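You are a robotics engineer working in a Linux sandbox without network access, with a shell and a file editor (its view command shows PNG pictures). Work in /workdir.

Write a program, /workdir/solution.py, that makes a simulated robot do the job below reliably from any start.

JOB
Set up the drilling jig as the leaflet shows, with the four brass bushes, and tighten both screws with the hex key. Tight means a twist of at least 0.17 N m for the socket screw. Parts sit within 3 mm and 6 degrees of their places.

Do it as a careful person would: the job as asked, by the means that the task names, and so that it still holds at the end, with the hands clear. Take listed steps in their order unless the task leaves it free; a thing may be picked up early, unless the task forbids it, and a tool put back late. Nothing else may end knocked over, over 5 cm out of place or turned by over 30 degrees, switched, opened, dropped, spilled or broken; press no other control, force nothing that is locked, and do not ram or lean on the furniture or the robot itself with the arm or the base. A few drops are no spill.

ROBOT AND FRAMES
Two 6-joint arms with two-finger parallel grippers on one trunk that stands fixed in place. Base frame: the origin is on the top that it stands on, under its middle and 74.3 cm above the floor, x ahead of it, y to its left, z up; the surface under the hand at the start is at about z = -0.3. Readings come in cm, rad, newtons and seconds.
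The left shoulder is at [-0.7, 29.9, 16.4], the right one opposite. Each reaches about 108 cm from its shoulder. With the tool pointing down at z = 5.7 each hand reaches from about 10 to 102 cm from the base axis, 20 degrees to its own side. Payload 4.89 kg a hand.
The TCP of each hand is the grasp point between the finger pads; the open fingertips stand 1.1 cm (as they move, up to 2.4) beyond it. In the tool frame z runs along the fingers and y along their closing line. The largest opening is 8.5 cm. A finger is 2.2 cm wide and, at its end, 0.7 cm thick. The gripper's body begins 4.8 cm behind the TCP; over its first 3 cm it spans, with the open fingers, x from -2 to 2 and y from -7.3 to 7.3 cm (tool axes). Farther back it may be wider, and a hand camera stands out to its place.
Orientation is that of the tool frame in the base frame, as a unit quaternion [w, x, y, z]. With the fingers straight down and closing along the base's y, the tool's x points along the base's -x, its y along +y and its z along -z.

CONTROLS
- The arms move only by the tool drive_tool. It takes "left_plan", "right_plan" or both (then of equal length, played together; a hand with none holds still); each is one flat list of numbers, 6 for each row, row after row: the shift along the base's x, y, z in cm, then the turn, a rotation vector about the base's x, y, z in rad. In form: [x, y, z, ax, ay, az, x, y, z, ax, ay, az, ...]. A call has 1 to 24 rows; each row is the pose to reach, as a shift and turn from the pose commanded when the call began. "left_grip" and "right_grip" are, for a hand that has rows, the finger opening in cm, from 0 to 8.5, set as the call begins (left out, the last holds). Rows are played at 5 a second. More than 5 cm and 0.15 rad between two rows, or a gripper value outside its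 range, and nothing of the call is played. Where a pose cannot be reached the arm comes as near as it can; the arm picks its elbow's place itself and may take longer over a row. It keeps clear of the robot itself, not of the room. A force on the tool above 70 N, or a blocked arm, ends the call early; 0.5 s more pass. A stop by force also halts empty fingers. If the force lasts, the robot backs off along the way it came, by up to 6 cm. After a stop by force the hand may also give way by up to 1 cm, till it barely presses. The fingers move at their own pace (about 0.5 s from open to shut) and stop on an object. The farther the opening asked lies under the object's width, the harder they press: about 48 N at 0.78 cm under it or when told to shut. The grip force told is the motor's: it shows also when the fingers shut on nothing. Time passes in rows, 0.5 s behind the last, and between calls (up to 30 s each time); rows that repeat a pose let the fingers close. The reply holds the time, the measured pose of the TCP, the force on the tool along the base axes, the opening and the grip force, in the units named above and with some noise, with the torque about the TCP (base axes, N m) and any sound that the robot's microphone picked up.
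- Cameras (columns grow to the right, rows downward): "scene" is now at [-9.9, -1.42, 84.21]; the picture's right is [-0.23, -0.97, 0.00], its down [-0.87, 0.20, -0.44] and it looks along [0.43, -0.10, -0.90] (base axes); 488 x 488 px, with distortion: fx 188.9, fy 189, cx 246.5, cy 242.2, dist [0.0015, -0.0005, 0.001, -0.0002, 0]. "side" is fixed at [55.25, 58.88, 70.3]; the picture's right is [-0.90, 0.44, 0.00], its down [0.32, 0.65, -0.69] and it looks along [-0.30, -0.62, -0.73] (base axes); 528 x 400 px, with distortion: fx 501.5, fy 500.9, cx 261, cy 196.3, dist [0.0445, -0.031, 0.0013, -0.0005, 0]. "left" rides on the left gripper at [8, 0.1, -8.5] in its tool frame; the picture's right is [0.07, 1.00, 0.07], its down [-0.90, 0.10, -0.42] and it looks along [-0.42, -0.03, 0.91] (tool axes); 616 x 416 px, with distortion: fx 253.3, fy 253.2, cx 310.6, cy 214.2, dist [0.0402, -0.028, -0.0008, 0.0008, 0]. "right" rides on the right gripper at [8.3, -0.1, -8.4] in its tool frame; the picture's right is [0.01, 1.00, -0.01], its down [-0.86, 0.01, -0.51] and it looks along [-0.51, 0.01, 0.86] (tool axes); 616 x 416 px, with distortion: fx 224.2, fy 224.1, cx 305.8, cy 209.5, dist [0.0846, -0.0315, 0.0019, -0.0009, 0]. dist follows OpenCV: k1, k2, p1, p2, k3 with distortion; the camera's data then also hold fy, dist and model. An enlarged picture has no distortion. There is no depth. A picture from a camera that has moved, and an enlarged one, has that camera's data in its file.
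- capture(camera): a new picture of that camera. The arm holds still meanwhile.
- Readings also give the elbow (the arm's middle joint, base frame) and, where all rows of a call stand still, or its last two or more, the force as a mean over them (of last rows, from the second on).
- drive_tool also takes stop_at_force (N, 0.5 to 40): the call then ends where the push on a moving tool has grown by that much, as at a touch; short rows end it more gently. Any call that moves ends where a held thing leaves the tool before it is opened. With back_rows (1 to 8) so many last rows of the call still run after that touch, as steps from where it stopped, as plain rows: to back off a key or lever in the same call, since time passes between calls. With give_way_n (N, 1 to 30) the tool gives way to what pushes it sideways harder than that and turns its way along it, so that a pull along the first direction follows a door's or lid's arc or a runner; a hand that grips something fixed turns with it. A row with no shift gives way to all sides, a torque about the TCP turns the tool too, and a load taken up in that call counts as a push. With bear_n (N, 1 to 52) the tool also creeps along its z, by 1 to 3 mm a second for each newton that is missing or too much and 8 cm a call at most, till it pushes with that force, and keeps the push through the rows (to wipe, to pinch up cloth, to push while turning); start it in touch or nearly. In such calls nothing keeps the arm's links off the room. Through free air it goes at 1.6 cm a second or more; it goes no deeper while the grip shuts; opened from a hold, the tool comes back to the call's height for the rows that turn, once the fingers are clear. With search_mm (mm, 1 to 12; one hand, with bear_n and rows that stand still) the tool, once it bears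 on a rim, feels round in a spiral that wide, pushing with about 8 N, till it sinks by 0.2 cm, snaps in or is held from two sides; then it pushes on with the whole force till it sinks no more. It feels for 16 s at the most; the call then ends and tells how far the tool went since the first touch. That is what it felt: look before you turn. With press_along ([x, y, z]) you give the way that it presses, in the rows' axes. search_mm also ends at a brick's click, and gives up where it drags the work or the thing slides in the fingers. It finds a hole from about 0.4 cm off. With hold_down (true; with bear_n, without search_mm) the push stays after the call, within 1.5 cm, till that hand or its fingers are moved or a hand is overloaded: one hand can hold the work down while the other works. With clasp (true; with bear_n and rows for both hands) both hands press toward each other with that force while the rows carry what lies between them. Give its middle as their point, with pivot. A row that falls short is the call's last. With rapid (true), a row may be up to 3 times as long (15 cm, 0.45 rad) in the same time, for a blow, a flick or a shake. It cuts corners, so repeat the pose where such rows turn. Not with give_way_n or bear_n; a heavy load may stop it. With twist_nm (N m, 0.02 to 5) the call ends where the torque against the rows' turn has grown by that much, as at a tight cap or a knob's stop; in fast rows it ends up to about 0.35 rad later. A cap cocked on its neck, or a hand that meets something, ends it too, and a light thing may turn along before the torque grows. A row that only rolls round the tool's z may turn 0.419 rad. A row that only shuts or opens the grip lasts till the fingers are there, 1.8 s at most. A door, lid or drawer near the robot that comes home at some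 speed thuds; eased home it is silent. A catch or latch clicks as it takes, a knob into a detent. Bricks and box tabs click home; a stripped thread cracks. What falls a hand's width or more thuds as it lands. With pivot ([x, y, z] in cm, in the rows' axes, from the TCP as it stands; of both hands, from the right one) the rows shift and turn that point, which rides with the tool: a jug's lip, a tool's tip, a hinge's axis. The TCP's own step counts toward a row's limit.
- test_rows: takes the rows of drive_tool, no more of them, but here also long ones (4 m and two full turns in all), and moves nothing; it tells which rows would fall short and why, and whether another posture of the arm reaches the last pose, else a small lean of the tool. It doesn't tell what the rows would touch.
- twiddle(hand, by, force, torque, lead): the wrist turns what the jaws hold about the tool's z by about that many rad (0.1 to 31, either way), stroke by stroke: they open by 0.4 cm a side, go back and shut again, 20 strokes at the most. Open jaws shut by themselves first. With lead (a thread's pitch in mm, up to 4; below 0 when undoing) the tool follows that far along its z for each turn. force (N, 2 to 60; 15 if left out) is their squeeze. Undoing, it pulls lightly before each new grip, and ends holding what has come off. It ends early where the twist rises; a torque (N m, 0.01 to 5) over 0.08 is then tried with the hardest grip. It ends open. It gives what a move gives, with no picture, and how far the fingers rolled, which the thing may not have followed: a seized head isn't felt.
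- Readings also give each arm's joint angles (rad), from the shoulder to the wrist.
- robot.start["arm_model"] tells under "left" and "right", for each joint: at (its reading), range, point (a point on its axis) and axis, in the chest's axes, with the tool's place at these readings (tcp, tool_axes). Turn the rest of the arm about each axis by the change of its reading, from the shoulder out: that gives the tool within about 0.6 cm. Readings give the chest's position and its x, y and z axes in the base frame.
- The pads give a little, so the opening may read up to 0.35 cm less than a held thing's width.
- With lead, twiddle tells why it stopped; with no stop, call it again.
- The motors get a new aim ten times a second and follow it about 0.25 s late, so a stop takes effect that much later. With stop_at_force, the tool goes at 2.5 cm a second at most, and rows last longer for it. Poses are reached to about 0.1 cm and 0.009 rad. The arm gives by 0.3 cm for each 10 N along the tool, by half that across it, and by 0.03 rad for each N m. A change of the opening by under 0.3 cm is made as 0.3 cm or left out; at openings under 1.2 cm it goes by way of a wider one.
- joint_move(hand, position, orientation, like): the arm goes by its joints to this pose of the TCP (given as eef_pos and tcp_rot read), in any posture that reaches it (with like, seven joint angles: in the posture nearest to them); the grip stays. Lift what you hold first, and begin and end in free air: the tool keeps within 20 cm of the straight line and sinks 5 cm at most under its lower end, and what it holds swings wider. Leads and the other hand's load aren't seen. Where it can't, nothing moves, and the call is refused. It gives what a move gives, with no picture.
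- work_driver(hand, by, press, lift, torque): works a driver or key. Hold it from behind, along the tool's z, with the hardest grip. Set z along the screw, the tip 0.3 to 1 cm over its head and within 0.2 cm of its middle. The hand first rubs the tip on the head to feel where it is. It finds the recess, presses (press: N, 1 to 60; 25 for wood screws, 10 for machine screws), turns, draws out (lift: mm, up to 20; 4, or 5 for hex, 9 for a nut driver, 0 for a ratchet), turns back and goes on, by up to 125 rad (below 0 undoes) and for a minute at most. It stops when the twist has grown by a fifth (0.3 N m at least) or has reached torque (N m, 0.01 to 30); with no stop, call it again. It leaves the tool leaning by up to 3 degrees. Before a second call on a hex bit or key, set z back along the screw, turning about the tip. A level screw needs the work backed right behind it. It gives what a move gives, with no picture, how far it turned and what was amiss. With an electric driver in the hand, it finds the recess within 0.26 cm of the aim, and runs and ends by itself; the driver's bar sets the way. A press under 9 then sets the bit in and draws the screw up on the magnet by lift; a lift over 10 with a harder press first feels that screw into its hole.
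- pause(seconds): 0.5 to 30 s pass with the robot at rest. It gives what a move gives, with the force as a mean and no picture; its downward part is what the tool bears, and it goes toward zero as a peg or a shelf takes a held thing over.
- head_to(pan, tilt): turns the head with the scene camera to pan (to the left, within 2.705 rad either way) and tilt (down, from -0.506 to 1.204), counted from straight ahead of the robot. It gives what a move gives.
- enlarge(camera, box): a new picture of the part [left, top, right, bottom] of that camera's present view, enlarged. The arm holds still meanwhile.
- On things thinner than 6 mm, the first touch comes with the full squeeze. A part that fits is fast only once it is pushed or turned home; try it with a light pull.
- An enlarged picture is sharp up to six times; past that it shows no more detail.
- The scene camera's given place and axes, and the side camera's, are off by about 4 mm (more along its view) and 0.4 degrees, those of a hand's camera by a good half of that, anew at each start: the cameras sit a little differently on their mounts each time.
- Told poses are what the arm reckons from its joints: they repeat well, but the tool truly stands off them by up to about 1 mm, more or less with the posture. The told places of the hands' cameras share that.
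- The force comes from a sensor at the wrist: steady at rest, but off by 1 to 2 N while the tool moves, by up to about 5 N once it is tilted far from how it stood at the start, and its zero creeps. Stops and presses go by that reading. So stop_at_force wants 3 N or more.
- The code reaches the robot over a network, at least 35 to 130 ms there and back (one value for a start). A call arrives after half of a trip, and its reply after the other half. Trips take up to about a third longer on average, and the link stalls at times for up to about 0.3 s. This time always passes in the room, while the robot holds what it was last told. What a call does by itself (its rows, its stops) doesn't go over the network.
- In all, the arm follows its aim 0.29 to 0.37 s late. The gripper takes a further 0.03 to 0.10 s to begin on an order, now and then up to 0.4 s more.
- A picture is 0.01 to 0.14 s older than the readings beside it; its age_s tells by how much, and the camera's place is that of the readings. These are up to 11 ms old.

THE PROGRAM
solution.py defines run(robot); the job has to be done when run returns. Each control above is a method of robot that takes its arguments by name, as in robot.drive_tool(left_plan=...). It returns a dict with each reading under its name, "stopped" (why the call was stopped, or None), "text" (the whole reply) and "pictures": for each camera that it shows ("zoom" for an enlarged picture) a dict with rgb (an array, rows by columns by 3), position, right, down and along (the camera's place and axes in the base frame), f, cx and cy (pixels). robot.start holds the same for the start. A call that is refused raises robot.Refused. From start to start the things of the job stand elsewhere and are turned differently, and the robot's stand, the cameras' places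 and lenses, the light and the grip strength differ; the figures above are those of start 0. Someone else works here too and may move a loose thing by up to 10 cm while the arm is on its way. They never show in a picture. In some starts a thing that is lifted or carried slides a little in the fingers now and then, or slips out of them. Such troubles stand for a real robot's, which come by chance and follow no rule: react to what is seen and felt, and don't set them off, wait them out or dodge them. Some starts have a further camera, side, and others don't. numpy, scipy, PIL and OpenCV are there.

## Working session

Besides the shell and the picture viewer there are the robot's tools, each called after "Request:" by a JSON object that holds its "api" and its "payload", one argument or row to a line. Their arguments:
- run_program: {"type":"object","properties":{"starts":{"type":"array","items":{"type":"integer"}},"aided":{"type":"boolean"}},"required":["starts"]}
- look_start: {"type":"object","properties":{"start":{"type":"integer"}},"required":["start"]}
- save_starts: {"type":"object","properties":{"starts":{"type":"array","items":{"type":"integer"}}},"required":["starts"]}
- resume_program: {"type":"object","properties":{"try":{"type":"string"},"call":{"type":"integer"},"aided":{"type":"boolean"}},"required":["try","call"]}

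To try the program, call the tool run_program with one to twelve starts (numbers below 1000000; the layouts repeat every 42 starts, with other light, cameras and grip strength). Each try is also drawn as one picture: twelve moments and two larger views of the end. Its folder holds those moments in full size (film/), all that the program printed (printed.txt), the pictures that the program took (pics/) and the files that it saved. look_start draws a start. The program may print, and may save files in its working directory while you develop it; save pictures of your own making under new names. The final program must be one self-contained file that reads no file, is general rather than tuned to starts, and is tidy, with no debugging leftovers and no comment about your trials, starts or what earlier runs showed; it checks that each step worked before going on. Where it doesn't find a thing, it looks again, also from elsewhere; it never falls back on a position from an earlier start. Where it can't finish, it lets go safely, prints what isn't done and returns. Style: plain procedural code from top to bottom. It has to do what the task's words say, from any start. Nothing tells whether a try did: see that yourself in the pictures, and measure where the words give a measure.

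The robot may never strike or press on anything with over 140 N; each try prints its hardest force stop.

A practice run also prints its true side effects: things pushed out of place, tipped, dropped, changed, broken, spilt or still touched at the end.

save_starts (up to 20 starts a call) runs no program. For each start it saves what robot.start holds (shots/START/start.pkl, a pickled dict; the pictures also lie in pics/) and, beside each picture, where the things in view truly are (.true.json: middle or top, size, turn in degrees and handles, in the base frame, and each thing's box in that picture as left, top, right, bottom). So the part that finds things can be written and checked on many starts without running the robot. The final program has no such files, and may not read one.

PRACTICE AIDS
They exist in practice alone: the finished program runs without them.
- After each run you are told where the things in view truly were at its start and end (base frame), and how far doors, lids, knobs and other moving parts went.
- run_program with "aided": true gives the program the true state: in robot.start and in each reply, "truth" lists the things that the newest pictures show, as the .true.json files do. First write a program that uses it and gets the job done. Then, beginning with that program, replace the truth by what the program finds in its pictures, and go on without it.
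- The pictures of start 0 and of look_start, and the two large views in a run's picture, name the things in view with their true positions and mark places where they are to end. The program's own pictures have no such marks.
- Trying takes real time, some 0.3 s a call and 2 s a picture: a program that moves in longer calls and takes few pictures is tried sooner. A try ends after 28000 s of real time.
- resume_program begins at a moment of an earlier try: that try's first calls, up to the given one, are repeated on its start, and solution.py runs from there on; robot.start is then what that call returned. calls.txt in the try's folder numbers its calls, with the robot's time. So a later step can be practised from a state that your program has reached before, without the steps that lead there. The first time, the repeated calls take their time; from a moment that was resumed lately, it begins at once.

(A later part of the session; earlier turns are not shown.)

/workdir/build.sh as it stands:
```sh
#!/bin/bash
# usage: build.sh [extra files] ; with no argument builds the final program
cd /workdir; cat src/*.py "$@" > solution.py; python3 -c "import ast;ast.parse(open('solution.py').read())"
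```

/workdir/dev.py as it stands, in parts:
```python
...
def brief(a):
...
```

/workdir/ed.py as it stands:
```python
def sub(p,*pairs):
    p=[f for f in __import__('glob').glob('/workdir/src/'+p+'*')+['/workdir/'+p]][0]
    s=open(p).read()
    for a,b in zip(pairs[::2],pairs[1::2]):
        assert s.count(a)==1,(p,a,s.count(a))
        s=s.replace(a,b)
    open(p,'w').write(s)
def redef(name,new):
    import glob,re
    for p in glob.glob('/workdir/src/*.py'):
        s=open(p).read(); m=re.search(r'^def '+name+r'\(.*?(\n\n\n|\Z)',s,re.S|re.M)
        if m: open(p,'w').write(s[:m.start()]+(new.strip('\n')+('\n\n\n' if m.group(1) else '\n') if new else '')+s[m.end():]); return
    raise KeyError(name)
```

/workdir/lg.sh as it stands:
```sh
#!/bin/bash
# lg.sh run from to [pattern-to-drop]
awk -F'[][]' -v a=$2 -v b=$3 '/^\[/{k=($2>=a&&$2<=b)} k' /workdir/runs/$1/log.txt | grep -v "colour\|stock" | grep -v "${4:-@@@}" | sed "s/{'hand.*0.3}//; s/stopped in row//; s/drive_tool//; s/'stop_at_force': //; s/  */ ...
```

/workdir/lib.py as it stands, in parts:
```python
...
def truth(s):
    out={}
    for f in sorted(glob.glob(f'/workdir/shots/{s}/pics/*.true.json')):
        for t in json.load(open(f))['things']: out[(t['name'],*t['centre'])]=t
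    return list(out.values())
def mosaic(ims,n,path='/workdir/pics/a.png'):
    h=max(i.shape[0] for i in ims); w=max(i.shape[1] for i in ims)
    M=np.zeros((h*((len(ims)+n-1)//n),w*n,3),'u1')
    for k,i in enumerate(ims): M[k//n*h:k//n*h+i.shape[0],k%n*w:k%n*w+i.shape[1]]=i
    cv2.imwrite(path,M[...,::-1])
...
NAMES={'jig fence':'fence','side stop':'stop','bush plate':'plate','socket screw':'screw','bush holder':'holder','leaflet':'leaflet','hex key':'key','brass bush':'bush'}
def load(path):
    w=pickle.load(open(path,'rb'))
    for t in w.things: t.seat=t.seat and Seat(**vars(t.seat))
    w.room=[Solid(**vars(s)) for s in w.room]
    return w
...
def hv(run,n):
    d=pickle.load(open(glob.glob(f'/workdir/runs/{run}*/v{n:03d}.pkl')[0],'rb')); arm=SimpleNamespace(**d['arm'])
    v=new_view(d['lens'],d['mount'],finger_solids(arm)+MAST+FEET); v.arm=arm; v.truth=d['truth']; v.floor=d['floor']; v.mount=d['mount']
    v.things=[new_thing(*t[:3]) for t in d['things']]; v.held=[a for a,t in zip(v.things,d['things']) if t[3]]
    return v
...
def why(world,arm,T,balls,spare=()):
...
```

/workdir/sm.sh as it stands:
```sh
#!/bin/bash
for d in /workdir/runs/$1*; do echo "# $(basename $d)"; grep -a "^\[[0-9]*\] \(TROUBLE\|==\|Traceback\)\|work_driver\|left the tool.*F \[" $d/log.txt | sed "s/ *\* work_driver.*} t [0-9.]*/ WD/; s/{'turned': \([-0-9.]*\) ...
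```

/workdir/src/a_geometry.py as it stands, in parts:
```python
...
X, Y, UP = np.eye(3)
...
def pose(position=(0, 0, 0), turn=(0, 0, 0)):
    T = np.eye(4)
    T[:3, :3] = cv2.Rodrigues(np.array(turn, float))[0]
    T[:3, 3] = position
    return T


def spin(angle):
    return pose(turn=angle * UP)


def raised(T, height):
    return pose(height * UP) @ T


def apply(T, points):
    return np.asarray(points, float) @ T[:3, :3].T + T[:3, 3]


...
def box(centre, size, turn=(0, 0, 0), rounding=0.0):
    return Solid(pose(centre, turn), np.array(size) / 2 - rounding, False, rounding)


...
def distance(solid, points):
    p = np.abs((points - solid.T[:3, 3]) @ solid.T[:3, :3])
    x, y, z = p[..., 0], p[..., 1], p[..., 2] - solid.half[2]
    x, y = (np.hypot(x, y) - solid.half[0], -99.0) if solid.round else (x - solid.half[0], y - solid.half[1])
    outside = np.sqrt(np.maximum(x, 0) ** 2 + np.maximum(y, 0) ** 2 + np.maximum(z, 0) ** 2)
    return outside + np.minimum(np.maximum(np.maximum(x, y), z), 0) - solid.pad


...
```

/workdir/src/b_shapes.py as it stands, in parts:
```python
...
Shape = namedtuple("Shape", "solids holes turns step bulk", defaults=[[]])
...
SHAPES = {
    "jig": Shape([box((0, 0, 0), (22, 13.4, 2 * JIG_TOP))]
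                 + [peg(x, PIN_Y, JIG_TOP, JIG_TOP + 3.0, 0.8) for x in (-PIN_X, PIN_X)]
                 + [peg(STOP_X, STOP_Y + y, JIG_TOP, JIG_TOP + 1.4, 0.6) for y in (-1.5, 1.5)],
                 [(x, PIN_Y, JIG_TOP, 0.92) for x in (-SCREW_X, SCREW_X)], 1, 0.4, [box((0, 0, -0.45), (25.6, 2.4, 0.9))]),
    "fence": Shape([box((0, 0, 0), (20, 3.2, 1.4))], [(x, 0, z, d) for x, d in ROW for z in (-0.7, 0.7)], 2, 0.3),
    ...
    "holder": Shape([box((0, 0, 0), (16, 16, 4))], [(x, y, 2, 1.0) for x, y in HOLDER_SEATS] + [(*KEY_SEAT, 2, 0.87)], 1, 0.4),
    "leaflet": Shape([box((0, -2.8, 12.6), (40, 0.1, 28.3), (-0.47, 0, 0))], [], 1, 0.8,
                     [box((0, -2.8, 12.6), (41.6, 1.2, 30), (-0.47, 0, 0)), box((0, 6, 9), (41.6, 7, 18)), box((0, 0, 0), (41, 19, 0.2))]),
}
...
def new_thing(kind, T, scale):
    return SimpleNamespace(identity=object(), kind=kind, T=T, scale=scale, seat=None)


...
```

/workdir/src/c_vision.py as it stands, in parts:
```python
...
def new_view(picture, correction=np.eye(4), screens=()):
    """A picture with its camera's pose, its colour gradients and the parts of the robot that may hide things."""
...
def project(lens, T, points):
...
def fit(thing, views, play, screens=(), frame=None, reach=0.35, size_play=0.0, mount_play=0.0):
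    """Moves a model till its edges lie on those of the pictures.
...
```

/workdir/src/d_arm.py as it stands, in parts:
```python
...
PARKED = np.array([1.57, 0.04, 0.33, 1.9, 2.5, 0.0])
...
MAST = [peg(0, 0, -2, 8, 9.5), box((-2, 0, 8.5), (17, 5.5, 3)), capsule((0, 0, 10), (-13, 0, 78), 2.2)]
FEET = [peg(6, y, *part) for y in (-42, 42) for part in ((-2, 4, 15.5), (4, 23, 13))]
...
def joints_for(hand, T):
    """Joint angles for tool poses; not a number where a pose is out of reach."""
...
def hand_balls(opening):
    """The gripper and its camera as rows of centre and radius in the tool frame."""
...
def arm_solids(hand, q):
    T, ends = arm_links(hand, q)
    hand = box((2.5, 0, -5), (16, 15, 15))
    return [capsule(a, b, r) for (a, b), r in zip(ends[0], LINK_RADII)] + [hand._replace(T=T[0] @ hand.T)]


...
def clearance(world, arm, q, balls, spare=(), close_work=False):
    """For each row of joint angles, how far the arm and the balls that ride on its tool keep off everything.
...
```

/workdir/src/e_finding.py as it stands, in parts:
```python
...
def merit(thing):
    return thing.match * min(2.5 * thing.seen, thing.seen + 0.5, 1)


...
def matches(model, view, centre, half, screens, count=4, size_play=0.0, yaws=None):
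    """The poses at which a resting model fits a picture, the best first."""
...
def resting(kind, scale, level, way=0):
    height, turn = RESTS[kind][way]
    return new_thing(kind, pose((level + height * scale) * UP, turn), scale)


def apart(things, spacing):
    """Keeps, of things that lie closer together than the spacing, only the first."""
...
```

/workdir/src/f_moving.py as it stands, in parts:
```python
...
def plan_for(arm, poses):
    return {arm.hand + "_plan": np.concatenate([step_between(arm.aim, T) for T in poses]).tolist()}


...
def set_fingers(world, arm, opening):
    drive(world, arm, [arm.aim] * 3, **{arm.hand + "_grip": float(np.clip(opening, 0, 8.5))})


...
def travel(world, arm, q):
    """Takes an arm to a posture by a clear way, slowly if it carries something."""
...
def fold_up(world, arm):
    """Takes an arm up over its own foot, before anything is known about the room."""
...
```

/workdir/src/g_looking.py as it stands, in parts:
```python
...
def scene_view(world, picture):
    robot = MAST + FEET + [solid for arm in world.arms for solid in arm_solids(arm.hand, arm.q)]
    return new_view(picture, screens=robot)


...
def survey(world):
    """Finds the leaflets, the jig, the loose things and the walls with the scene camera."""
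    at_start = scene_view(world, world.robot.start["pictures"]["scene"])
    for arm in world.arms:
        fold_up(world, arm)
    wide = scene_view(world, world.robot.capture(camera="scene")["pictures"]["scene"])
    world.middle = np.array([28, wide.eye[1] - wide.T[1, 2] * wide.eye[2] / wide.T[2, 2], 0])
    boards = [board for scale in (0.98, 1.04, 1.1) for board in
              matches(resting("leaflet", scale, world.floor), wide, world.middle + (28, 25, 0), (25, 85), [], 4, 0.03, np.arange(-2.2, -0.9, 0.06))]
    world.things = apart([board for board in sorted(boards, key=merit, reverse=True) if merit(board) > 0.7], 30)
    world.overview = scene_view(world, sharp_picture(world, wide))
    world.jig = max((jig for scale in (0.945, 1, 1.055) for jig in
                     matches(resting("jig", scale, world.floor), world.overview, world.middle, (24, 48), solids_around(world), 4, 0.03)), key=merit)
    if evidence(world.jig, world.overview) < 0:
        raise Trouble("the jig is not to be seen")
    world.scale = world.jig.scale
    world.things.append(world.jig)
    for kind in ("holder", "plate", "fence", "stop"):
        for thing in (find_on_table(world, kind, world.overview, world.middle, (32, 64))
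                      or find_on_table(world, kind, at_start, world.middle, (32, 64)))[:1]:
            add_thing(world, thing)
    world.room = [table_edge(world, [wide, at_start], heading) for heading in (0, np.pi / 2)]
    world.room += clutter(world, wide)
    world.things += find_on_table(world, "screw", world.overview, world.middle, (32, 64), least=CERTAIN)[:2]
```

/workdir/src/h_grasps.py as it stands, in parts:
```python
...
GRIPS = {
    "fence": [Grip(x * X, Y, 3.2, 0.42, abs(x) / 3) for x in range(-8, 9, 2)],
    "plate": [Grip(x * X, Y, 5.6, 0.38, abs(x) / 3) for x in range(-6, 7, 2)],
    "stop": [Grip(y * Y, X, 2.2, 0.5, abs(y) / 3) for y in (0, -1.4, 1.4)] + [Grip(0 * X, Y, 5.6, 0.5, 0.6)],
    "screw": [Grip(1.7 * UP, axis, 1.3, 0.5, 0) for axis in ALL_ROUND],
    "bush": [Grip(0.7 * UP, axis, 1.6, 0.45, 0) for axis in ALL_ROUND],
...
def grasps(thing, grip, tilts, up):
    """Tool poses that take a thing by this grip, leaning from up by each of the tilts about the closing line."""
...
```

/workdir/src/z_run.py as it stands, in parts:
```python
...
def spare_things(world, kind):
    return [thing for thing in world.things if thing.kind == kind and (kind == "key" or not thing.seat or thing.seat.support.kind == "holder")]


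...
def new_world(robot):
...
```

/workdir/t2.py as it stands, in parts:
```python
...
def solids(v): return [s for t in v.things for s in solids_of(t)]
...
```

```bash
cd /workdir; ./sm.sh 036
```

```text
# 036_start10
15: get_bearings;47: fence;51: ! there is no way to grasp the fence;56: ! there is no way to grasp the fence;61: ! there is no way to grasp the fence;66: ! there is no way to grasp the fence;71: ! there is no way to grasp the fence;76: ! there is no way to grasp the fence;81: ! there is no way to grasp the fence;86: ! there is no way to grasp the fence;86: free_hand;87: park;

# 036_start11
15: get_bearings;47: fence;74: stop;135: plate;162: screw;192: ! the screw does not lie still;225: screw;257: tighten;291: WD NOREC 0.0;318: WD 3.491;339: WD 4.73;360: WD TIGHT 0.297;367: tighten;392: WD 11.921;413: WD 3.159;434: WD TIGHT 0.297;442: put_key_back;470: stop;470: bush;497: bush;526: bush;555: bush;584: check_over;599: free_hand;600: park;

# 036_start12
15: get_bearings;45: fence;72: stop;101: plate;130: screw;135: ! there is no way to grasp the screw;156: SLIP;156: ! the held thing left the tool; the commanded pose is;203: ! the screw is not seen in its place;213: ! the screw is not where it was seen;240: ! there is no way to grasp the screw;241: screw;245: ! the screw is not where it was seen;325: tighten;357: WD NOREC 4.241;382: WD 0.541;407: WD 5.812;432: WD NOREC 0.0;455: WD NOREC 0.0;478: WD NOREC 0.0;501: WD NOREC 0.0;524: WD NOREC 0.0;526: ! the screw does not come tight;530: SLIP;530: ! the held thing left the tool; the commanded pose is;589: ! the key is not seen in its place;646: WD NOREC 0.0;669: WD NOREC 0.0;692: WD NOREC 0.0;712: ! the key lies askew in the fingers;740: ! the key is not seen in its place;780: WD NOREC 0.0;800: ! the key lies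 askew in the fingers;860: WD NOREC 0.0;885: WD NOREC 0.0;905: ! the key lies askew in the fingers;965: WD NOREC 0.0;988: WD NOREC 0.0;1011: WD NOREC 0.0;1034: WD NOREC 0.0;1057: ! the key lies askew in the fingers;1057: free_hand;1085: ! the key is not seen in its place;1087: park;

# 036_start13
15: get_bearings;47: fence;86: stop;117: plate;189: screw;221: screw;247: ! no clear way for the arm;299: tighten;331: WD 6.632;360: WD NOREC 0.0;389: WD 3.665;418: WD TIGHT 0.768;423: tighten;448: WD 8.535;477: WD TIGHT 5.568;482: put_key_back;514: stop;514: bush;541: ! the bush is not seen in its place;553: bush;586: bush;613: bush;642: check_over;657: free_hand;658: park;

# 036_start2
20: get_bearings;58: fence;89: stop;150: plate;181: screw;194: ! the screw is not where it was seen;210: ! the screw is not where it was seen;228: ! the screw is not where it was seen;296: screw;326: ! the fingers missed the screw;333: ! there is no way to grasp the screw;345: ! there is no way to grasp the screw;363: ! the fingers missed the screw;368: ! the screw is not where it was seen;418: ! the screw is not where it was seen;449: ! the fingers met something beside the screw;460: ! the screw is not where it was seen;460: free_hand;461: park;

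# 036_start5
15: get_bearings;45: fence;106: stop;145: plate;176: screw;206: screw;214: ! there is no way to grasp the screw;219: ! there is no way to grasp the screw;224: ! there is no way to grasp the screw;229: ! there is no way to grasp the screw;234: ! there is no way to grasp the screw;239: ! there is no way to grasp the screw;244: ! there is no way to grasp the screw;249: ! there is no way to grasp the screw;249: free_hand;250: park;

# 036_start6
15: get_bearings;47: fence;78: stop;111: plate;142: screw;172: screw;206: tighten;238: WD NOREC 0.0;259: WD 9.826;286: WD 4.887;313: WD TIGHT 3.56;323: tighten;344: WD 9.285;371: WD TIGHT 13.928;381: put_key_back;409: stop;409: bush;436: bush;467: bush;494: bush;521: check_over;536: free_hand;537: park;

# 036_start7
15: get_bearings;45: fence;108: stop;121: SLIP;121: ! the held thing left the tool; the commanded pose is;129: ! the stop is not where it was seen;205: plate;244: screw;274: screw;294: SLIP;294: ! the held thing left the tool; the commanded pose is;393: ! no screw is to be seen;422: ! there is no way to grasp the screw;427: ! there is no way to grasp the screw;432: ! there is no way to grasp the screw;436: ! the screw is not where it was seen;469: ! no hand can look at the screw;534: ! the screw is not where it was seen;534: free_hand;535: park;

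# 036_start8
15: get_bearings;49: fence;80: stop;84: ! there is no way to grasp the stop;89: ! there is no way to grasp the stop;94: ! there is no way to grasp the stop;99: ! there is no way to grasp the stop;104: ! there is no way to grasp the stop;109: ! there is no way to grasp the stop;114: ! there is no way to grasp the stop;119: ! there is no way to grasp the stop;119: free_hand;120: park;

# 036_start9
15: get_bearings;49: fence;83: stop;144: plate;171: screw;193: ! the screw can't be brought to its place as it is hel;196: SLIP;196: ! the held thing left the tool; the commanded pose is;235: screw;290: ! the screw does not go in;351: tighten;383: WD 9.791;408: WD TIGHT 6.51;418: tighten;441: WD 9.966;466: WD TIGHT 8.378;476: put_key_back;504: stop;504: bush;531: bush;558: bush;585: bush;616: check_over;631: stop;631: bush;631: bush;631: bush;635: bush;635: check_over;650: stop;650: bush;650: bush;753: ! no bush is to be seen;805: bush;805: bush;805: check_over;820: stop;820: bush;820: bush;850: bush;850: bush;850: check_over;865: free_hand;866: park;
```

```bash
cd /workdir; W=170 ./lg.sh 036_start10 15 56 "off \|measure_grip\|gap\|cal "; cat > t.py <<'E'
from ds import *
for run,n,kind in (('036_start10',86,'fence'),('036_start8',119,'stop'),('036_start5',249,'screw')):
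    w=load(f'runs/{run}/w{n}.pkl')
    print(run,[ (s.T[:2,3],s.half[:2]) for s in w.room[2:]])
    s=spare_things(w,kind)[0]; print(brief(s))
    g=GRIPS[kind][len(GRIPS[kind])//2 if kind=='fence' else 0]
    for arm in w.arms:
      for T in grasps(s,g,[-.6,0,.6],UP):
        print('  ',arm.hand,T[:3,2],T[:3,0],why(w,arm,T,hand_balls(g.width*w.scale+.6),[s]))
E
python3 t.py
```

```text
[15] == get_bearings
[45] look_at <holder [ 28.28 -22.99 1.68] yaw -110.1 tilt 0.0 m0.79 s1.00> 24 -> right
[47] find holder [ 27.75 -22.6 1.67] [12 12] [<holder [ 27.75 -22.6 1.67] yaw -110.1 tilt 0.0 m0.79 s1.00>] -> <holder [ 27.82 -22.64 1.65] yaw -110.0 tilt 0.0 m0.72 s0.9
[47] == install fence
[49] look_at <fence [16.74 25.85 0.44] yaw 6.5 tilt 0.0 m0.90 s1.00> -> right
[50] find plate [31.15 25.87 0.33] [12 12] [<plate [31.15 25.87 0.33] yaw 79.3 tilt 0.0 m0.95 s1.00>] -> <plate [30.72 26.23 0.33] yaw 78.9 tilt 0.0 m1.00 s0.83>
[50] find fence [16.74 25.85 0.44] [12 12] [<fence [16.74 25.85 0.44] yaw 6.5 tilt 0.0 m0.90 s1.00>] -> <fence [16.37 26.32 0.45] yaw 6.3 tilt 0.0 m1.00 s1.00>
[51] inspect <fence [16.39 26.29 0.48] yaw 6.3 tilt 0.0 m1.00 s1.00> 0.40
[51] halfway_seat <fence [16.39 26.29 0.48] yaw 6.3 tilt 0.0 m0.90 s1.00> [seat(jig,[29.28 3.33 2.12])] inf -> None
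[51] grasp <fence [16.39 26.29 0.48] yaw 6.3 tilt 0.0 m0.90 s1.00> None
[51] pick <fence [16.39 26.29 0.48] yaw 6.3 tilt 0.0 m0.90 s1.00> [seat(jig,[29.28 3.33 2.12])] TROUBLE there is no way to grasp the fence
[51] install fence seat(jig,[29.28 3.33 2.12]) TROUBLE there is no way to grasp the fence
[51] TROUBLE there is no way to grasp the fence
[52] free_hand -> None
[54] look_at <fence [16.39 26.29 0.48] yaw 6.3 tilt 0.0 m0.90 s1.00> -> right
[56] inspect <fence [16.41 26.28 0.51] yaw 6.3 tilt 0.0 m1.00 s1.00> 0.40
[56] halfway_seat <fence [16.41 26.28 0.51] yaw 6.3 tilt 0.0 m0.90 s1.00> [seat(jig,[29.28 3.33 2.12])] inf -> None
[56] grasp <fence [16.41 26.28 0.51] yaw 6.3 tilt 0.0 m0.90 s1.00> None
[56] pick <fence [16.41 26.28 0.51] yaw 6.3 tilt 0.0 m0.90 s1.00> [seat(jig,[29.28 3.33 2.12])] TROUBLE there is no way to grasp the fence
[56] install fence seat(jig,[29.28 3.33 2.12]) TROUBLE there is no way to grasp the fence
[56] TROUBLE there is no way to grasp the fence
036_start10 [(array([44.78,  3.89]), array([ 9.91, 22.92])), (array([26.45, 71.02]), array([22.36, 15.07]))]
<fence [16.38 26.32  0.46] yaw 6.4 tilt 6.2 m0.90 s1.00>
   right [ 0.55  0.15 -0.82] [-0.83 -0.03 -0.56] ok 1.87
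   right [-0.01  0.11 -0.99] [-0.99 -0.11  0.  ] ok 2.99
   right [-0.57  0.03 -0.82] [-0.81 -0.15  0.56] ok 2.80
   right [-0.57  0.03 -0.82] [ 0.81  0.15 -0.56] ok 1.86
   right [-0.01  0.11 -0.99] [ 0.99  0.11 -0.  ] ok 2.99
   right [ 0.55  0.15 -0.82] [0.83 0.03 0.56] ok 1.87
   left [ 0.55  0.15 -0.82] [-0.83 -0.03 -0.56] ik
   left [-0.01  0.11 -0.99] [-0.99 -0.11  0.  ] ik
   left [-0.57  0.03 -0.82] [-0.81 -0.15  0.56] ok -4.21
   left [-0.57  0.03 -0.82] [ 0.81  0.15 -0.56] ok 1.86
   left [-0.01  0.11 -0.99] [ 0.99  0.11 -0.  ] ik
   left [ 0.55  0.15 -0.82] [0.83 0.03 0.56] ik
036_start8 [(array([30.  , 78.13]), array([18.75, 14.5 ]))]
<stop [ 6.31  7.75 -0.13] yaw 27.5 tilt 0.0 m1.00 s1.00>
   right [ 0.26 -0.5  -0.83] [-0.38  0.73 -0.56] mast:-1.45(L8 r2.5)
   right [ 0.  0. -1.] [-0.46  0.89  0.  ] mast:-3.96(L8 r2.5)
   right [-0.26  0.5  -0.83] [-0.38  0.73  0.56] mast:-7.44(L8 r2.5)
   right [-0.26  0.5  -0.83] [ 0.38 -0.73 -0.56] mast:-7.44(L8 r2.5)
   right [ 0.  0. -1.] [ 0.46 -0.89  0.  ] mast:-3.96(L8 r2.5)
   right [ 0.26 -0.5  -0.83] [ 0.38 -0.73  0.56] mast:-1.45(L8 r2.5)
   left [ 0.26 -0.5  -0.83] [-0.38  0.73 -0.56] ik
   left [ 0.  0. -1.] [-0.46  0.89  0.  ] mast:-3.96(L8 r2.5)
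   left [-0.26  0.5  -0.83] [-0.38  0.73  0.56] mast:-7.44(L8 r2.5)
   left [-0.26  0.5  -0.83] [ 0.38 -0.73 -0.56] ik
   left [ 0.  0. -1.] [ 0.46 -0.89  0.  ] ik
   left [ 0.26 -0.5  -0.83] [ 0.38 -0.73  0.56] ik
036_start5 [(array([27.75, 78.8 ]), array([16.25, 14.25]))]
<screw [ 9.31  1.01 -0.07] yaw -103.8 tilt 84.2 m0.60 s1.00>
   right [-0.13 -0.55 -0.83] [ 0.2   0.8  -0.56] ik
   right [ 0.  0. -1.] [0.24 0.97 0.  ] ik
   right [ 0.13  0.55 -0.83] [0.2  0.8  0.56] ik
   right [ 0.13  0.55 -0.83] [-0.2  -0.8  -0.56] ik
   right [ 0.  0. -1.] [-0.24 -0.97 -0.  ] mast:-5.93(L8 r2.5)
   right [-0.13 -0.55 -0.83] [-0.2  -0.8   0.56] mast:-4.83(L8 r2.5)
   left [-0.13 -0.55 -0.83] [ 0.2   0.8  -0.56] mast:-4.83(L8 r2.5)
   left [ 0.  0. -1.] [0.24 0.97 0.  ] mast:-5.93(L8 r2.5)
   left [ 0.13  0.55 -0.83] [0.2  0.8  0.56] mast:-5.01(L8 r2.5)
   left [ 0.13  0.55 -0.83] [-0.2  -0.8  -0.56] mast:-5.01(L8 r2.5)
   left [ 0.  0. -1.] [-0.24 -0.97 -0.  ] mast:-5.93(L8 r2.5)
   left [-0.13 -0.55 -0.83] [-0.2  -0.8   0.56] mast:-4.83(L8 r2.5)
```

```bash
cd /workdir && cat > t.py <<'E'
from ds import *
ims=[]
w=load('runs/036_start10/w15.pkl')
for t in w.things: print(brief(t))
print(sorted(glob.glob('runs/036_start10/pics/*scene*png')))
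for s in (10,5,8):
    print(glob.glob(f'shots/{s}/pics/*png'))
f=sorted(glob.glob('runs/036_start10/pics/*scene*png'))[-1]
ims.append(cv2.imread(f)[...,::-1])
for run,n in (('036_start8',83),('036_start5',213)):
    v=hv(run,n); im=v.rgb.copy()
    for s in MAST:
        P=np.random.default_rng(0).uniform([-20,-8,-1],[10,8,60],(400000,3)); P=P[np.abs(distance(s,P))<.03][:700]
        for u in project(v.lens,v.T,P): cv2.circle(im,tuple(u.astype(int).tolist()),0,(0,255,0),-1)
    ims.append(im)
mosaic(ims,3)
E
python3 t.py
```

```text
<leaflet [53.82 74.16 -0.4 ] yaw -86.0 tilt 0.0 m0.79 s0.69>
<leaflet [57.98 -8.33 -0.4 ] yaw -83.0 tilt 0.0 m0.71 s1.00>
<jig [25.7   2.75  0.45] yaw -86.3 tilt 0.0 m0.90 s1.00>
<holder [ 28.28 -22.99   1.51] yaw -110.1 tilt 0.0 m0.79 s1.00>
<key [ 34.56 -22.27   5.28] yaw -110.1 tilt 0.0>
<plate [31.15 25.87  0.16] yaw 79.3 tilt 0.0 m0.95 s1.00>
<fence [16.74 25.85  0.27] yaw 6.5 tilt 0.0 m0.90 s1.00>
<stop [ 9.27 16.07  0.35] yaw 131.7 tilt 0.0 m0.94 s1.00>
<screw [ 25.21 -37.48   0.08] yaw -136.7 tilt 84.2 m0.63 s1.00>
<screw [  3.37 -15.88   0.08] yaw 41.9 tilt 84.2 m0.64 s1.00>
['runs/036_start10/pics/000_scene.png', 'runs/036_start10/pics/011_scene.png']
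['shots/10/pics/000_scene.png', 'shots/10/pics/000_left.png', 'shots/10/pics/000_right.png', 'shots/10/pics/000_side.png']
['shots/5/pics/000_scene.png', 'shots/5/pics/000_left.png', 'shots/5/pics/000_right.png', 'shots/5/pics/000_side.png']
['shots/8/pics/000_scene.png', 'shots/8/pics/000_left.png', 'shots/8/pics/000_right.png', 'shots/8/pics/000_side.png']
```

View /workdir/pics/a.png

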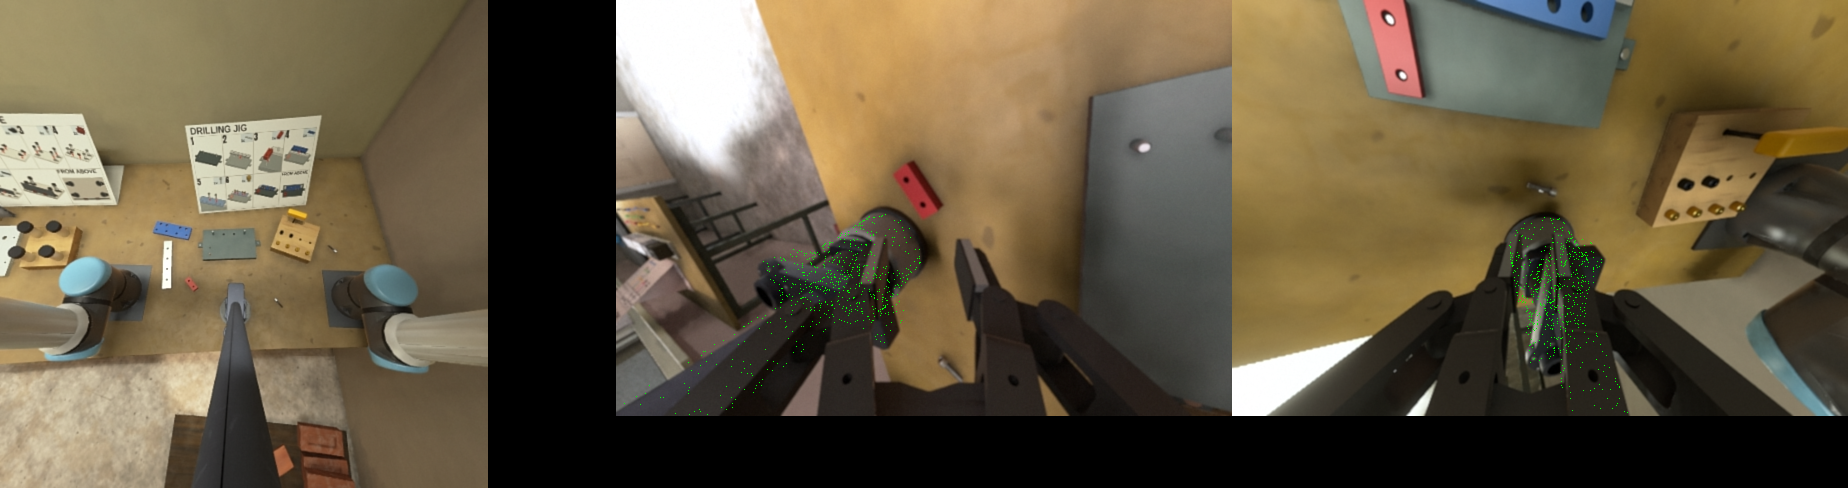

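```bash
cd /workdir && python3 - <<'E'
from lib import *
L=[];near=[];foot=[]
for s in range(42):
    for t in truth(s):
        c=np.array(t['centre']); k=NAMES.get(t['name'])
        if k=='leaflet': L.append((s,*t['size'],t['tilt'],*t['foot_top_z']))
        elif k and k!='holder':
            if norm(c[:2])<16+6*(k in('fence','plate')): near.append(f"{s}{k[:2]}({c[0]:.0f},{c[1]:.0f})")
            if norm(np.abs(c[:2])-(6,42))<17: foot.append(f"{s}{k[:2]}({c[0]:.0f},{c[1]:.0f})")
print(np.array(L)[:14]); print(np.array(L).min(0),np.array(L).max(0)); print(*near); print(*foot)
E
grep -n "test_rows" -r exp/*.py | head -5
```

```text
[[ 0.  40.1 18.4 25.3  0.  -0.3 25. ]
 [ 1.  40.8 18.7 25.8  0.  -0.5 25.3]
 [ 3.  40.8 18.7 25.8  0.  -0.3 25.4]
 [ 4.  39.4 18.1 24.9  0.  -0.1 24.8]
 [ 5.  43.7 20.  27.6  0.  -0.6 27. ]
 [ 6.  44.4 20.3 28.   0.   0.  28. ]
 [ 7.  43.4 19.9 27.4  0.  -0.4 27. ]
 [ 8.  42.2 19.3 26.6  0.  -0.9 25.7]
 [ 9.  43.5 20.  27.5  0.  -0.7 26.8]
 [10.  45.1 20.7 28.5  0.  -0.2 28.3]
 [11.  41.2 18.9 26.   0.  -0.8 25.3]
 [12.  41.5 19.  26.2  0.  -0.5 25.7]
 [13.  39.4 18.1 24.9  0.  -0.8 24. ]
 [14.  44.6 20.4 28.1  0.  -0.5 27.6]]
[ 0.  39.1 17.9 24.7  0.  -1.  24. ] [41.  45.1 20.7 28.5  0.   0.  28.3]
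2pl(20,-8) 5pl(10,17) 5sc(9,1) 6pl(10,18) 7pl(1,18) 8st(6,8) 10sc(3,-16) 17pl(18,-10) 24fe(13,17) 24sc(7,-9) 29fe(19,6) 30sc(9,-11) 33pl(18,12) 34pl(13,14) 36pl(6,16) 37pl(4,-20) 38bu(8,-11) 40st(14,3)
0bu(22,-36) 0bu(22,-40) 1sc(21,-36) 2sc(22,-40) 4fe(22,45) 5st(15,32) 5bu(8,-28) 6sc(12,-27) 6sc(22,-44) 7sc(11,-29) 8pl(18,31) 9st(21,38) 12fe(19,34) 12bu(21,-35) 12bu(21,-39) 13pl(10,27) 13bu(8,-25) 13bu(8,-29) 17sc(22,-43) 18sc(18,-32) 20bu(19,-32) 21st(20,-37) 21sc(21,-46) 24pl(15,29) 25sc(22,-46) 26pl(22,45) 26sc(17,-32) 27sc(15,-55) 28bu(22,-39) 29sc(16,-34) 34sc(19,-38) 39sc(17,-35) 39sc(22,-43)
exp/e1.py:17:        print(q,robot.test_rows(right_plan=rows(CMD[h],chain(h,np.linspace(PARK,q,21)[1:])[0]))['text'])
exp/e1.py:41:        try: x=robot.test_rows(right_plan=rows(CMD[h],chain(h,Q)[0]))['text']
```

```bash
cd /workdir && cat >> ds.py <<'E'
def wides():
    seen=set()
    for f in sorted(glob.glob('runs/*/pics/0[01]*_scene.png'),reverse=True):
        s=int(f.split('/')[1].split('start')[1]); n=int(f.split('/')[-1][:3])
        if s in seen or n==0 or s==3 or int(f[5:8])<21: continue
        seen.add(s); L=json.load(open(f[:-3]+'json')); L={k:np.array(v) if isinstance(v,list) else v for k,v in L.items()}; L['rgb']=cv2.imread(f)[...,::-1].copy()
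        v=new_view(L,screens=MAST+FEET+arm_solids('left',PARKED)+arm_solids('right',PARKED)); v.s=s; yield v
def at_starts():
    for s in range(42):
        st=pickle.load(open(f'shots/{s}/start.pkl','rb')); w=new_world(SimpleNamespace(start=st)); v=scene_view(w,st['pictures']['scene']); v.s=s; yield v
E
cat > t.py <<'E'
from ds import *
from multiprocessing import Pool
def one(wide):
    middle=np.array([28, wide.eye[1] - wide.T[1, 2] * wide.eye[2] / wide.T[2, 2], 0]); out=[]
    T=[t for t in truth(wide.s) if t['name']=='leaflet']
    if not T: return ''
    t=T[0]; bad=False
    for scales,cnt in (((0.98,1.04,1.1),4),(np.arange(0.98,1.15,0.03),6)):
        boards=[b for scale in scales for b in matches(resting("leaflet", scale, -.4), wide, middle + (28, 25, 0), (25, 85), [], cnt, 0.03, np.arange(-2.2, -0.9, 0.06))]
        B=apart(sorted(boards,key=merit,reverse=True),30); b=min(B,key=lambda b:norm(b.T[:2,3]-t['centre'][:2]))
        e=b.T[:2,3]-t['centre'][:2]; out.append(f"{e} sc{b.scale:.2f}/{t['size'][0]/40:.2f} m{b.match:.2f} s{b.seen:.2f} others{[round(merit(x),2) for x in B if x is not b]}"); bad|=norm(e)>2 or merit(b)<.78
    return f'{wide.s} '+' | '.join(out) if bad else ''
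if __name__=='__main__':
    for V in (list(wides()),list(at_starts())): print(len(V),*filter(None,Pool(4).map(one,V)),sep='\n')
E
nproc; time python3 t.py
```

```text
2
14
10 [ 5.98 -3.23] sc1.04/1.13 m0.71 s1.00 others[0.79] | [ 1.98 -0.11] sc1.15/1.13 m0.80 s1.00 others[0.96, 0.4]
0 [2.33 0.31] sc1.04/1.00 m0.92 s1.00 others[0.94] | [2.44 0.34] sc1.04/1.00 m0.95 s1.00 others[0.94, 0.34]
42
0 [2.22 0.44] sc1.04/1.00 m0.95 s0.66 others[0.54] | [2.32 0.46] sc1.03/1.00 m0.95 s0.66 others[0.6]
1 [-1.41  2.06] sc1.09/1.02 m0.88 s0.77 others[] | [-0.44  0.88] sc1.05/1.02 m0.93 s0.78 others[0.25]
6 [ 0.75 -0.51] sc1.12/1.11 m0.65 s0.81 others[] | [ 1.29 -0.11] sc1.13/1.11 m0.81 s0.82 others[]
10 [5.5  3.07] sc1.03/1.13 m0.75 s0.85 others[0.47] | [ 1.75 -0.21] sc1.15/1.13 m0.95 s0.80 others[0.49]
22 [-28.41  11.21] sc0.98/1.06 m0.45 s0.80 others[0.87, 0.66, 0.49] | [ 0.59 -0.72] sc1.09/1.06 m0.81 s0.38 others[0.92, 0.74, 0.58, 0.45]
29 [ 1.43 -0.1 ] sc1.11/1.10 m0.77 s0.82 others[] | [ 0.74 -0.62] sc1.13/1.10 m0.78 s0.84 others[]
34 [0.35 0.16] sc1.09/1.08 m0.76 s0.80 others[] | [-0.49  0.64] sc1.11/1.08 m0.79 s0.81 others[]
38 [ 1.97 -0.7 ] sc1.07/1.05 m0.93 s0.63 others[0.94, 0.3] | [ 1.97 -0.7 ] sc1.07/1.05 m0.93 s0.63 others[0.96, 0.47, 0.45]
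40 [2.08 0.29] sc1.08/1.04 m0.88 s0.66 others[0.4, 0.29] | [2.09 0.31] sc1.08/1.04 m0.88 s0.66 others[0.37, 0.35]
real	1m14.993s
user	2m18.701s
sys	0m1.917s
```

```bash
cd /workdir && cat > t.py <<'E'
from ds import *
V=[v for v in list(wides())+list(at_starts()) if any(t['name']=='leaflet' for t in truth(v.s))]
def test(yc,zc,H,lean,Wd):
    SHAPES['leaflet'].solids[0]=box((0,yc,zc),(Wd,.1,H),(-lean,0,0)); R=[]
    for v in V:
        t=[t for t in truth(v.s) if t['name']=='leaflet'][0]
        b=new_thing('leaflet',pose((*t['centre'][:2],-.4),np.radians(t['yaw'])*UP),t['size'][0]/40)
        f=fit(b,[v],[1.5,1.5,.05,0,0,.08],reach=1.2,size_play=.05); R.append([*apply(inv(b.T),f.T[:3,3])[:2],100*(f.scale/b.scale-1),f.match])
    R=np.array(R); print(yc,zc,H,lean,Wd,R.mean(0),R.std(0))
test(-2.8,12.6,28.3,.47,40)
test(-2.8,12.7,28.0,.47,40)
test(-2.8,12.8,27.8,.47,40)
test(-2.4,12.7,28.3,.49,40)
test(-2.2,12.8,28.3,.49,40)
E
python3 t.py
```

```text
-2.8 12.6 28.3 0.47 40 [-0.18  0.63  1.44  0.85] [0.44 0.57 1.4  0.08]
-2.8 12.7 28.0 0.47 40 [-0.18  0.47  1.32  0.79] [0.48 0.42 1.43 0.09]
-2.8 12.8 27.8 0.47 40 [-0.14  0.23  0.78  0.73] [0.5  0.36 1.48 0.09]
-2.4 12.7 28.3 0.49 40 [-0.11  0.34  1.21  0.92] [0.49 0.53 1.12 0.08]
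-2.2 12.8 28.3 0.49 40 [-0.12  0.1   1.11  0.92] [0.48 0.52 0.99 0.09]
```

```bash
cd /workdir && python3 - <<'E'
from ed import *
sub('b_','Shape([box((0, -2.8, 12.6), (40, 0.1, 28.3), (-0.47, 0, 0))]','Shape([box((0, -2.2, 12.8), (40, 0.1, 28.3), (-0.49, 0, 0))]','[box((0, -2.8, 12.6), (41.6, 1.2, 30), (-0.47, 0, 0))','[box((0, -2.2, 12.8), (41.6, 1.2, 30), (-0.49, 0, 0))')
sub('g_','for scale in (0.98, 1.04, 1.1) for board','for scale in np.arange(0.98, 1.15, 0.03) for board','(25, 85), [], 4, 0.03','(25, 85), [], 6, 0.03')
E
cat > exp/e22.py <<'E'
def run2(robot):
    w=new_world(robot)
    for a in w.arms: fold_up(w,a)
    arm=w.arms[1]; out=[]; R=np.random.default_rng(1)
    home=pose((26,-12,35),np.pi*Y); travel(w,arm,joints_for('right',home)[0])
    for opening in (8.5,2.5):
      set_fingers(w,arm,opening); n=0
      while n<70:
        az=R.uniform(-1.8,1.2); d=np.array([np.cos(az),np.sin(az),0]); la=az+R.uniform(-1,1); lean=R.uniform(0,1.1)
        T=pose(turn=lean*np.cross(UP,[np.cos(la),np.sin(la),0]))@pose(turn=np.pi*Y)@spin(R.uniform(-2.5,2.5))
        P=[pose(r*d+2*UP)@T for r in np.linspace(18,3,22)]; P=[raised(P[0],25)]+P
        q=joints_for('right',P)
        if np.isnan(q).any() or clearance(w,arm,q[:2],hand_balls(opening)).min()<0.1: continue
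        out.append((opening,P,robot.test_rows(**plan_for(arm,P))['text'])); n+=1
    pickle.dump(out,open('probe.pkl','wb')); print(out[0][2],out[1][2])
E
./build.sh dev.py exp/e22.py
```

```text
(no output)
```

Request:
{"api": "run_program", "payload": {
  "starts": [11]
}}

```text
start 11: the program ran to its end; ended at 22 s after 10 calls; force stops 0; side effects: none; picture: runs/037_start11/film.png
truly, at the start (base frame, cm): jig fence middle [42.8, 35.3, -0.1], turned 90.0 degrees; side stop middle [14.6, 19.1, 0.0], turned 62.0 degrees; bush plate middle [28.8, 34.6, -0.2], turned -104.0 degrees; brass bush middle [30.7, -16.2, 3.0], turned -81.0 degrees; brass bush middle [31.3, -19.9, 3.0], turned 29.0 degrees; brass bush middle [31.8, -23.5, 3.0], turned -124.0 degrees; brass bush middle [32.4, -27.2, 3.0], turned 177.0 degrees; socket screw middle [16.4, -15.2, -0.3], turned 112.0 degrees; socket screw middle [40.2, -4.9, -0.3], turned -146.0 degrees; leaflet middle [58.5, 19.8, 12.2], turned -87.0 degrees; hex key middle [41.6, -17.4, 4.8], turned -81.0 degrees; black bush middle [35.3, -15.5, 3.0], turned -81.0 degrees; black bush middle [35.8, -19.2, 3.0], turned -81.0 degrees; bush holder middle [36.6, -20.9, 1.1], turned -81.0 degrees
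truly, at the end (base frame, cm): jig fence middle [42.8, 35.3, -0.1], turned 90.0 degrees; side stop middle [14.6, 19.1, 0.0], turned 62.0 degrees; bush plate middle [28.8, 34.6, -0.2], turned -104.0 degrees; brass bush middle [30.7, -16.2, 3.0], turned -81.0 degrees; brass bush middle [31.3, -19.9, 3.0], turned 29.0 degrees; brass bush middle [31.8, -23.5, 3.0], turned -124.0 degrees; brass bush middle [32.4, -27.2, 3.0], turned 177.0 degrees; socket screw middle [16.4, -15.2, -0.3], turned 112.0 degrees; socket screw middle [40.2, -4.9, -0.3], turned -146.0 degrees
CRASH
```

```bash
cd /workdir && tail -4 runs/037_start11/log.txt; sed -i 's/home=pose((26,-12,35),np.pi\*Y);/home=pose((28,-8,42),np.pi*Y)@spin(1.5);/' exp/e22.py; python3 - <<'E'
from lib import *
for a in (0,1.5,3,-1.5): print(joints_for('right',pose((28,-8,42),np.pi*Y)@spin(a)))
E
```

```text
  File "solution.py", line 808, in follow
    raise Trouble(reply["stopped"] or "the arm fell short")
<run_path>.Trouble: stopped in row 9 (right hand): the arm was blocked; the commanded pose is now the measured one

[[ 0.66 -0.24  1.59  1.35  1.57  0.66]]
[[ 0.66 -0.24  1.59  1.35  1.57  2.16]]
[[ 0.66 -0.24  1.59  1.35  1.57 -2.62]]
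[[ 0.66 -0.24  1.59  1.35  1.57 -0.84]]
```

```bash
cd /workdir && cat runs/037_start11/calls.txt | tr '\n' ';'; head -12 runs/036_start11/calls.txt | tr '\n' ';'; grep -a "line\|Trouble" runs/037_start11/log.txt; python3 - <<'E'
from lib import *
w=load('runs/036_start11/w15.pkl'); print([(s.T[:3,3],s.half) for s in w.room])
fs=sorted(glob.glob('runs/037_start11/film/*png')); mosaic([cv2.resize(cv2.imread(f)[...,::-1],None,fx=.6,fy=.6) for f in fs[-4:]],4)
E
```

```text
1 0.1 s test_rows;2 5.6 s drive_tool;3 5.7 s test_rows;4 9.6 s drive_tool;5 9.7 s test_rows;6 15.2 s drive_tool;7 15.3 s test_rows;8 19.6 s drive_tool;9 19.8 s test_rows;10 22.0 s drive_tool;1 0.1 s test_rows;2 5.6 s drive_tool;3 5.7 s test_rows;4 9.6 s drive_tool;5 9.7 s test_rows;6 15.2 s drive_tool;7 15.3 s test_rows;8 19.6 s drive_tool;9 19.7 s capture;10 20.7 s enlarge;11 20.8 s enlarge;12 20.9 s enlarge;  File "solution.py", line 1718, in run
  File "solution.py", line 1734, in run2
  File "solution.py", line 848, in travel
  File "solution.py", line 808, in follow
    raise Trouble(reply["stopped"] or "the arm fell short")
<run_path>.Trouble: stopped in row 9 (right hand): the arm was blocked; the commanded pose is now the measured one
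[(array([ 39.98, -99.96,  -0.45]), array([ 50, 300, 300])), (array([125.32,  11.96,  -0.45]), array([ 50, 300, 300])), (array([28.  , 82.22,  0.  ]), array([14.25, 13.5 , 12.  ]))]
```

View /workdir/pics/a.png

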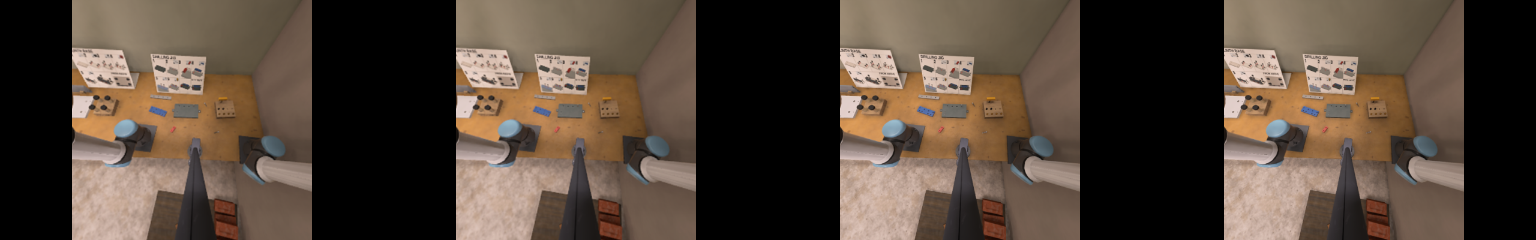

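```bash
cd /workdir && ./build.sh dev.py exp/e22.py
```

```text
(no output)
```

Request:
{"api": "run_program", "payload": {
  "starts": [2],
  "aided": true
}}

```text
start 2: the program ran to its end; ended at 77 s after 156 calls; force stops 0; side effects: none; picture: runs/038_start2/film.png
truly, at the start (base frame, cm): jig fence middle [34.3, -18.4, 0.4], turned -96.0 degrees; side stop middle [18.2, -29.1, 0.5], turned -150.0 degrees; bush plate middle [19.7, -7.7, 0.3], turned 16.0 degrees; brass bush middle [13.3, -65.1, 4.0], turned 1.0 degrees; brass bush middle [13.0, -69.3, 4.0], turned -48.0 degrees; brass bush middle [12.7, -73.6, 4.0], turned 49.0 degrees; brass bush middle [12.4, -77.8, 4.0], turned -102.0 degrees; socket screw middle [21.7, -40.0, 0.2], turned -147.0 degrees; socket screw middle [44.8, -56.8, 0.2], turned 109.0 degrees; hex key middle [25.3, -69.2, 6.0], turned -94.0 degrees; black bush middle [18.3, -69.7, 4.0], turned -94.0 degrees; bush holder middle [18.7, -71.9, 1.8], turned -94.0 degrees; black bush middle [18.6, -65.5, 4.0], turned -94.0 degrees; cabinet leg middle [32.3, 14.0, 5.0], turned -88.0 degrees; cabinet leg middle [23.8, 13.7, 5.0], turned -88.0 degrees; cabinet leg middle [32.0, 22.5, 5.0], turned -88.0 degrees
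truly, at the end (base frame, cm): jig fence middle [34.3, -18.4, 0.4], turned -96.0 degrees; side stop middle [18.2, -29.1, 0.5], turned -150.0 degrees; bush plate middle [19.7, -7.7, 0.3], turned 16.0 degrees; brass bush middle [13.3, -65.1, 4.0], turned 1.0 degrees; brass bush middle [13.0, -69.3, 4.0], turned -48.0 degrees; brass bush middle [12.7, -73.6, 4.0], turned 49.0 degrees; brass bush middle [12.4, -77.8, 4.0], turned -102.0 degrees; socket screw middle [21.7, -40.0, 0.2], turned -147.0 degrees; socket screw middle [44.8, -56.8, 0.2], turned 109.0 degrees; cabinet leg middle [23.8, 13.7, 5.0], turned -88.0 degrees; cabinet leg middle [32.3, 14.0, 5.0], turned -88.0 degrees
right hand would fall short: row 14, 15, 16, 17, 18, 19, 20, 21, 22, 23 (row 14: the arm would meet the robot's body; short by 0.5 cm and 0.0 rad; no clear posture reaches the last pose from here) right hand would fall short: row 13, 14, 15, 16, 17, 18, 19, 20, 21, 22, 23 (row 13: the arm would meet the robot's body; short by 0.7 cm and 0.0 rad; no clear posture reaches the last pose from here)
```

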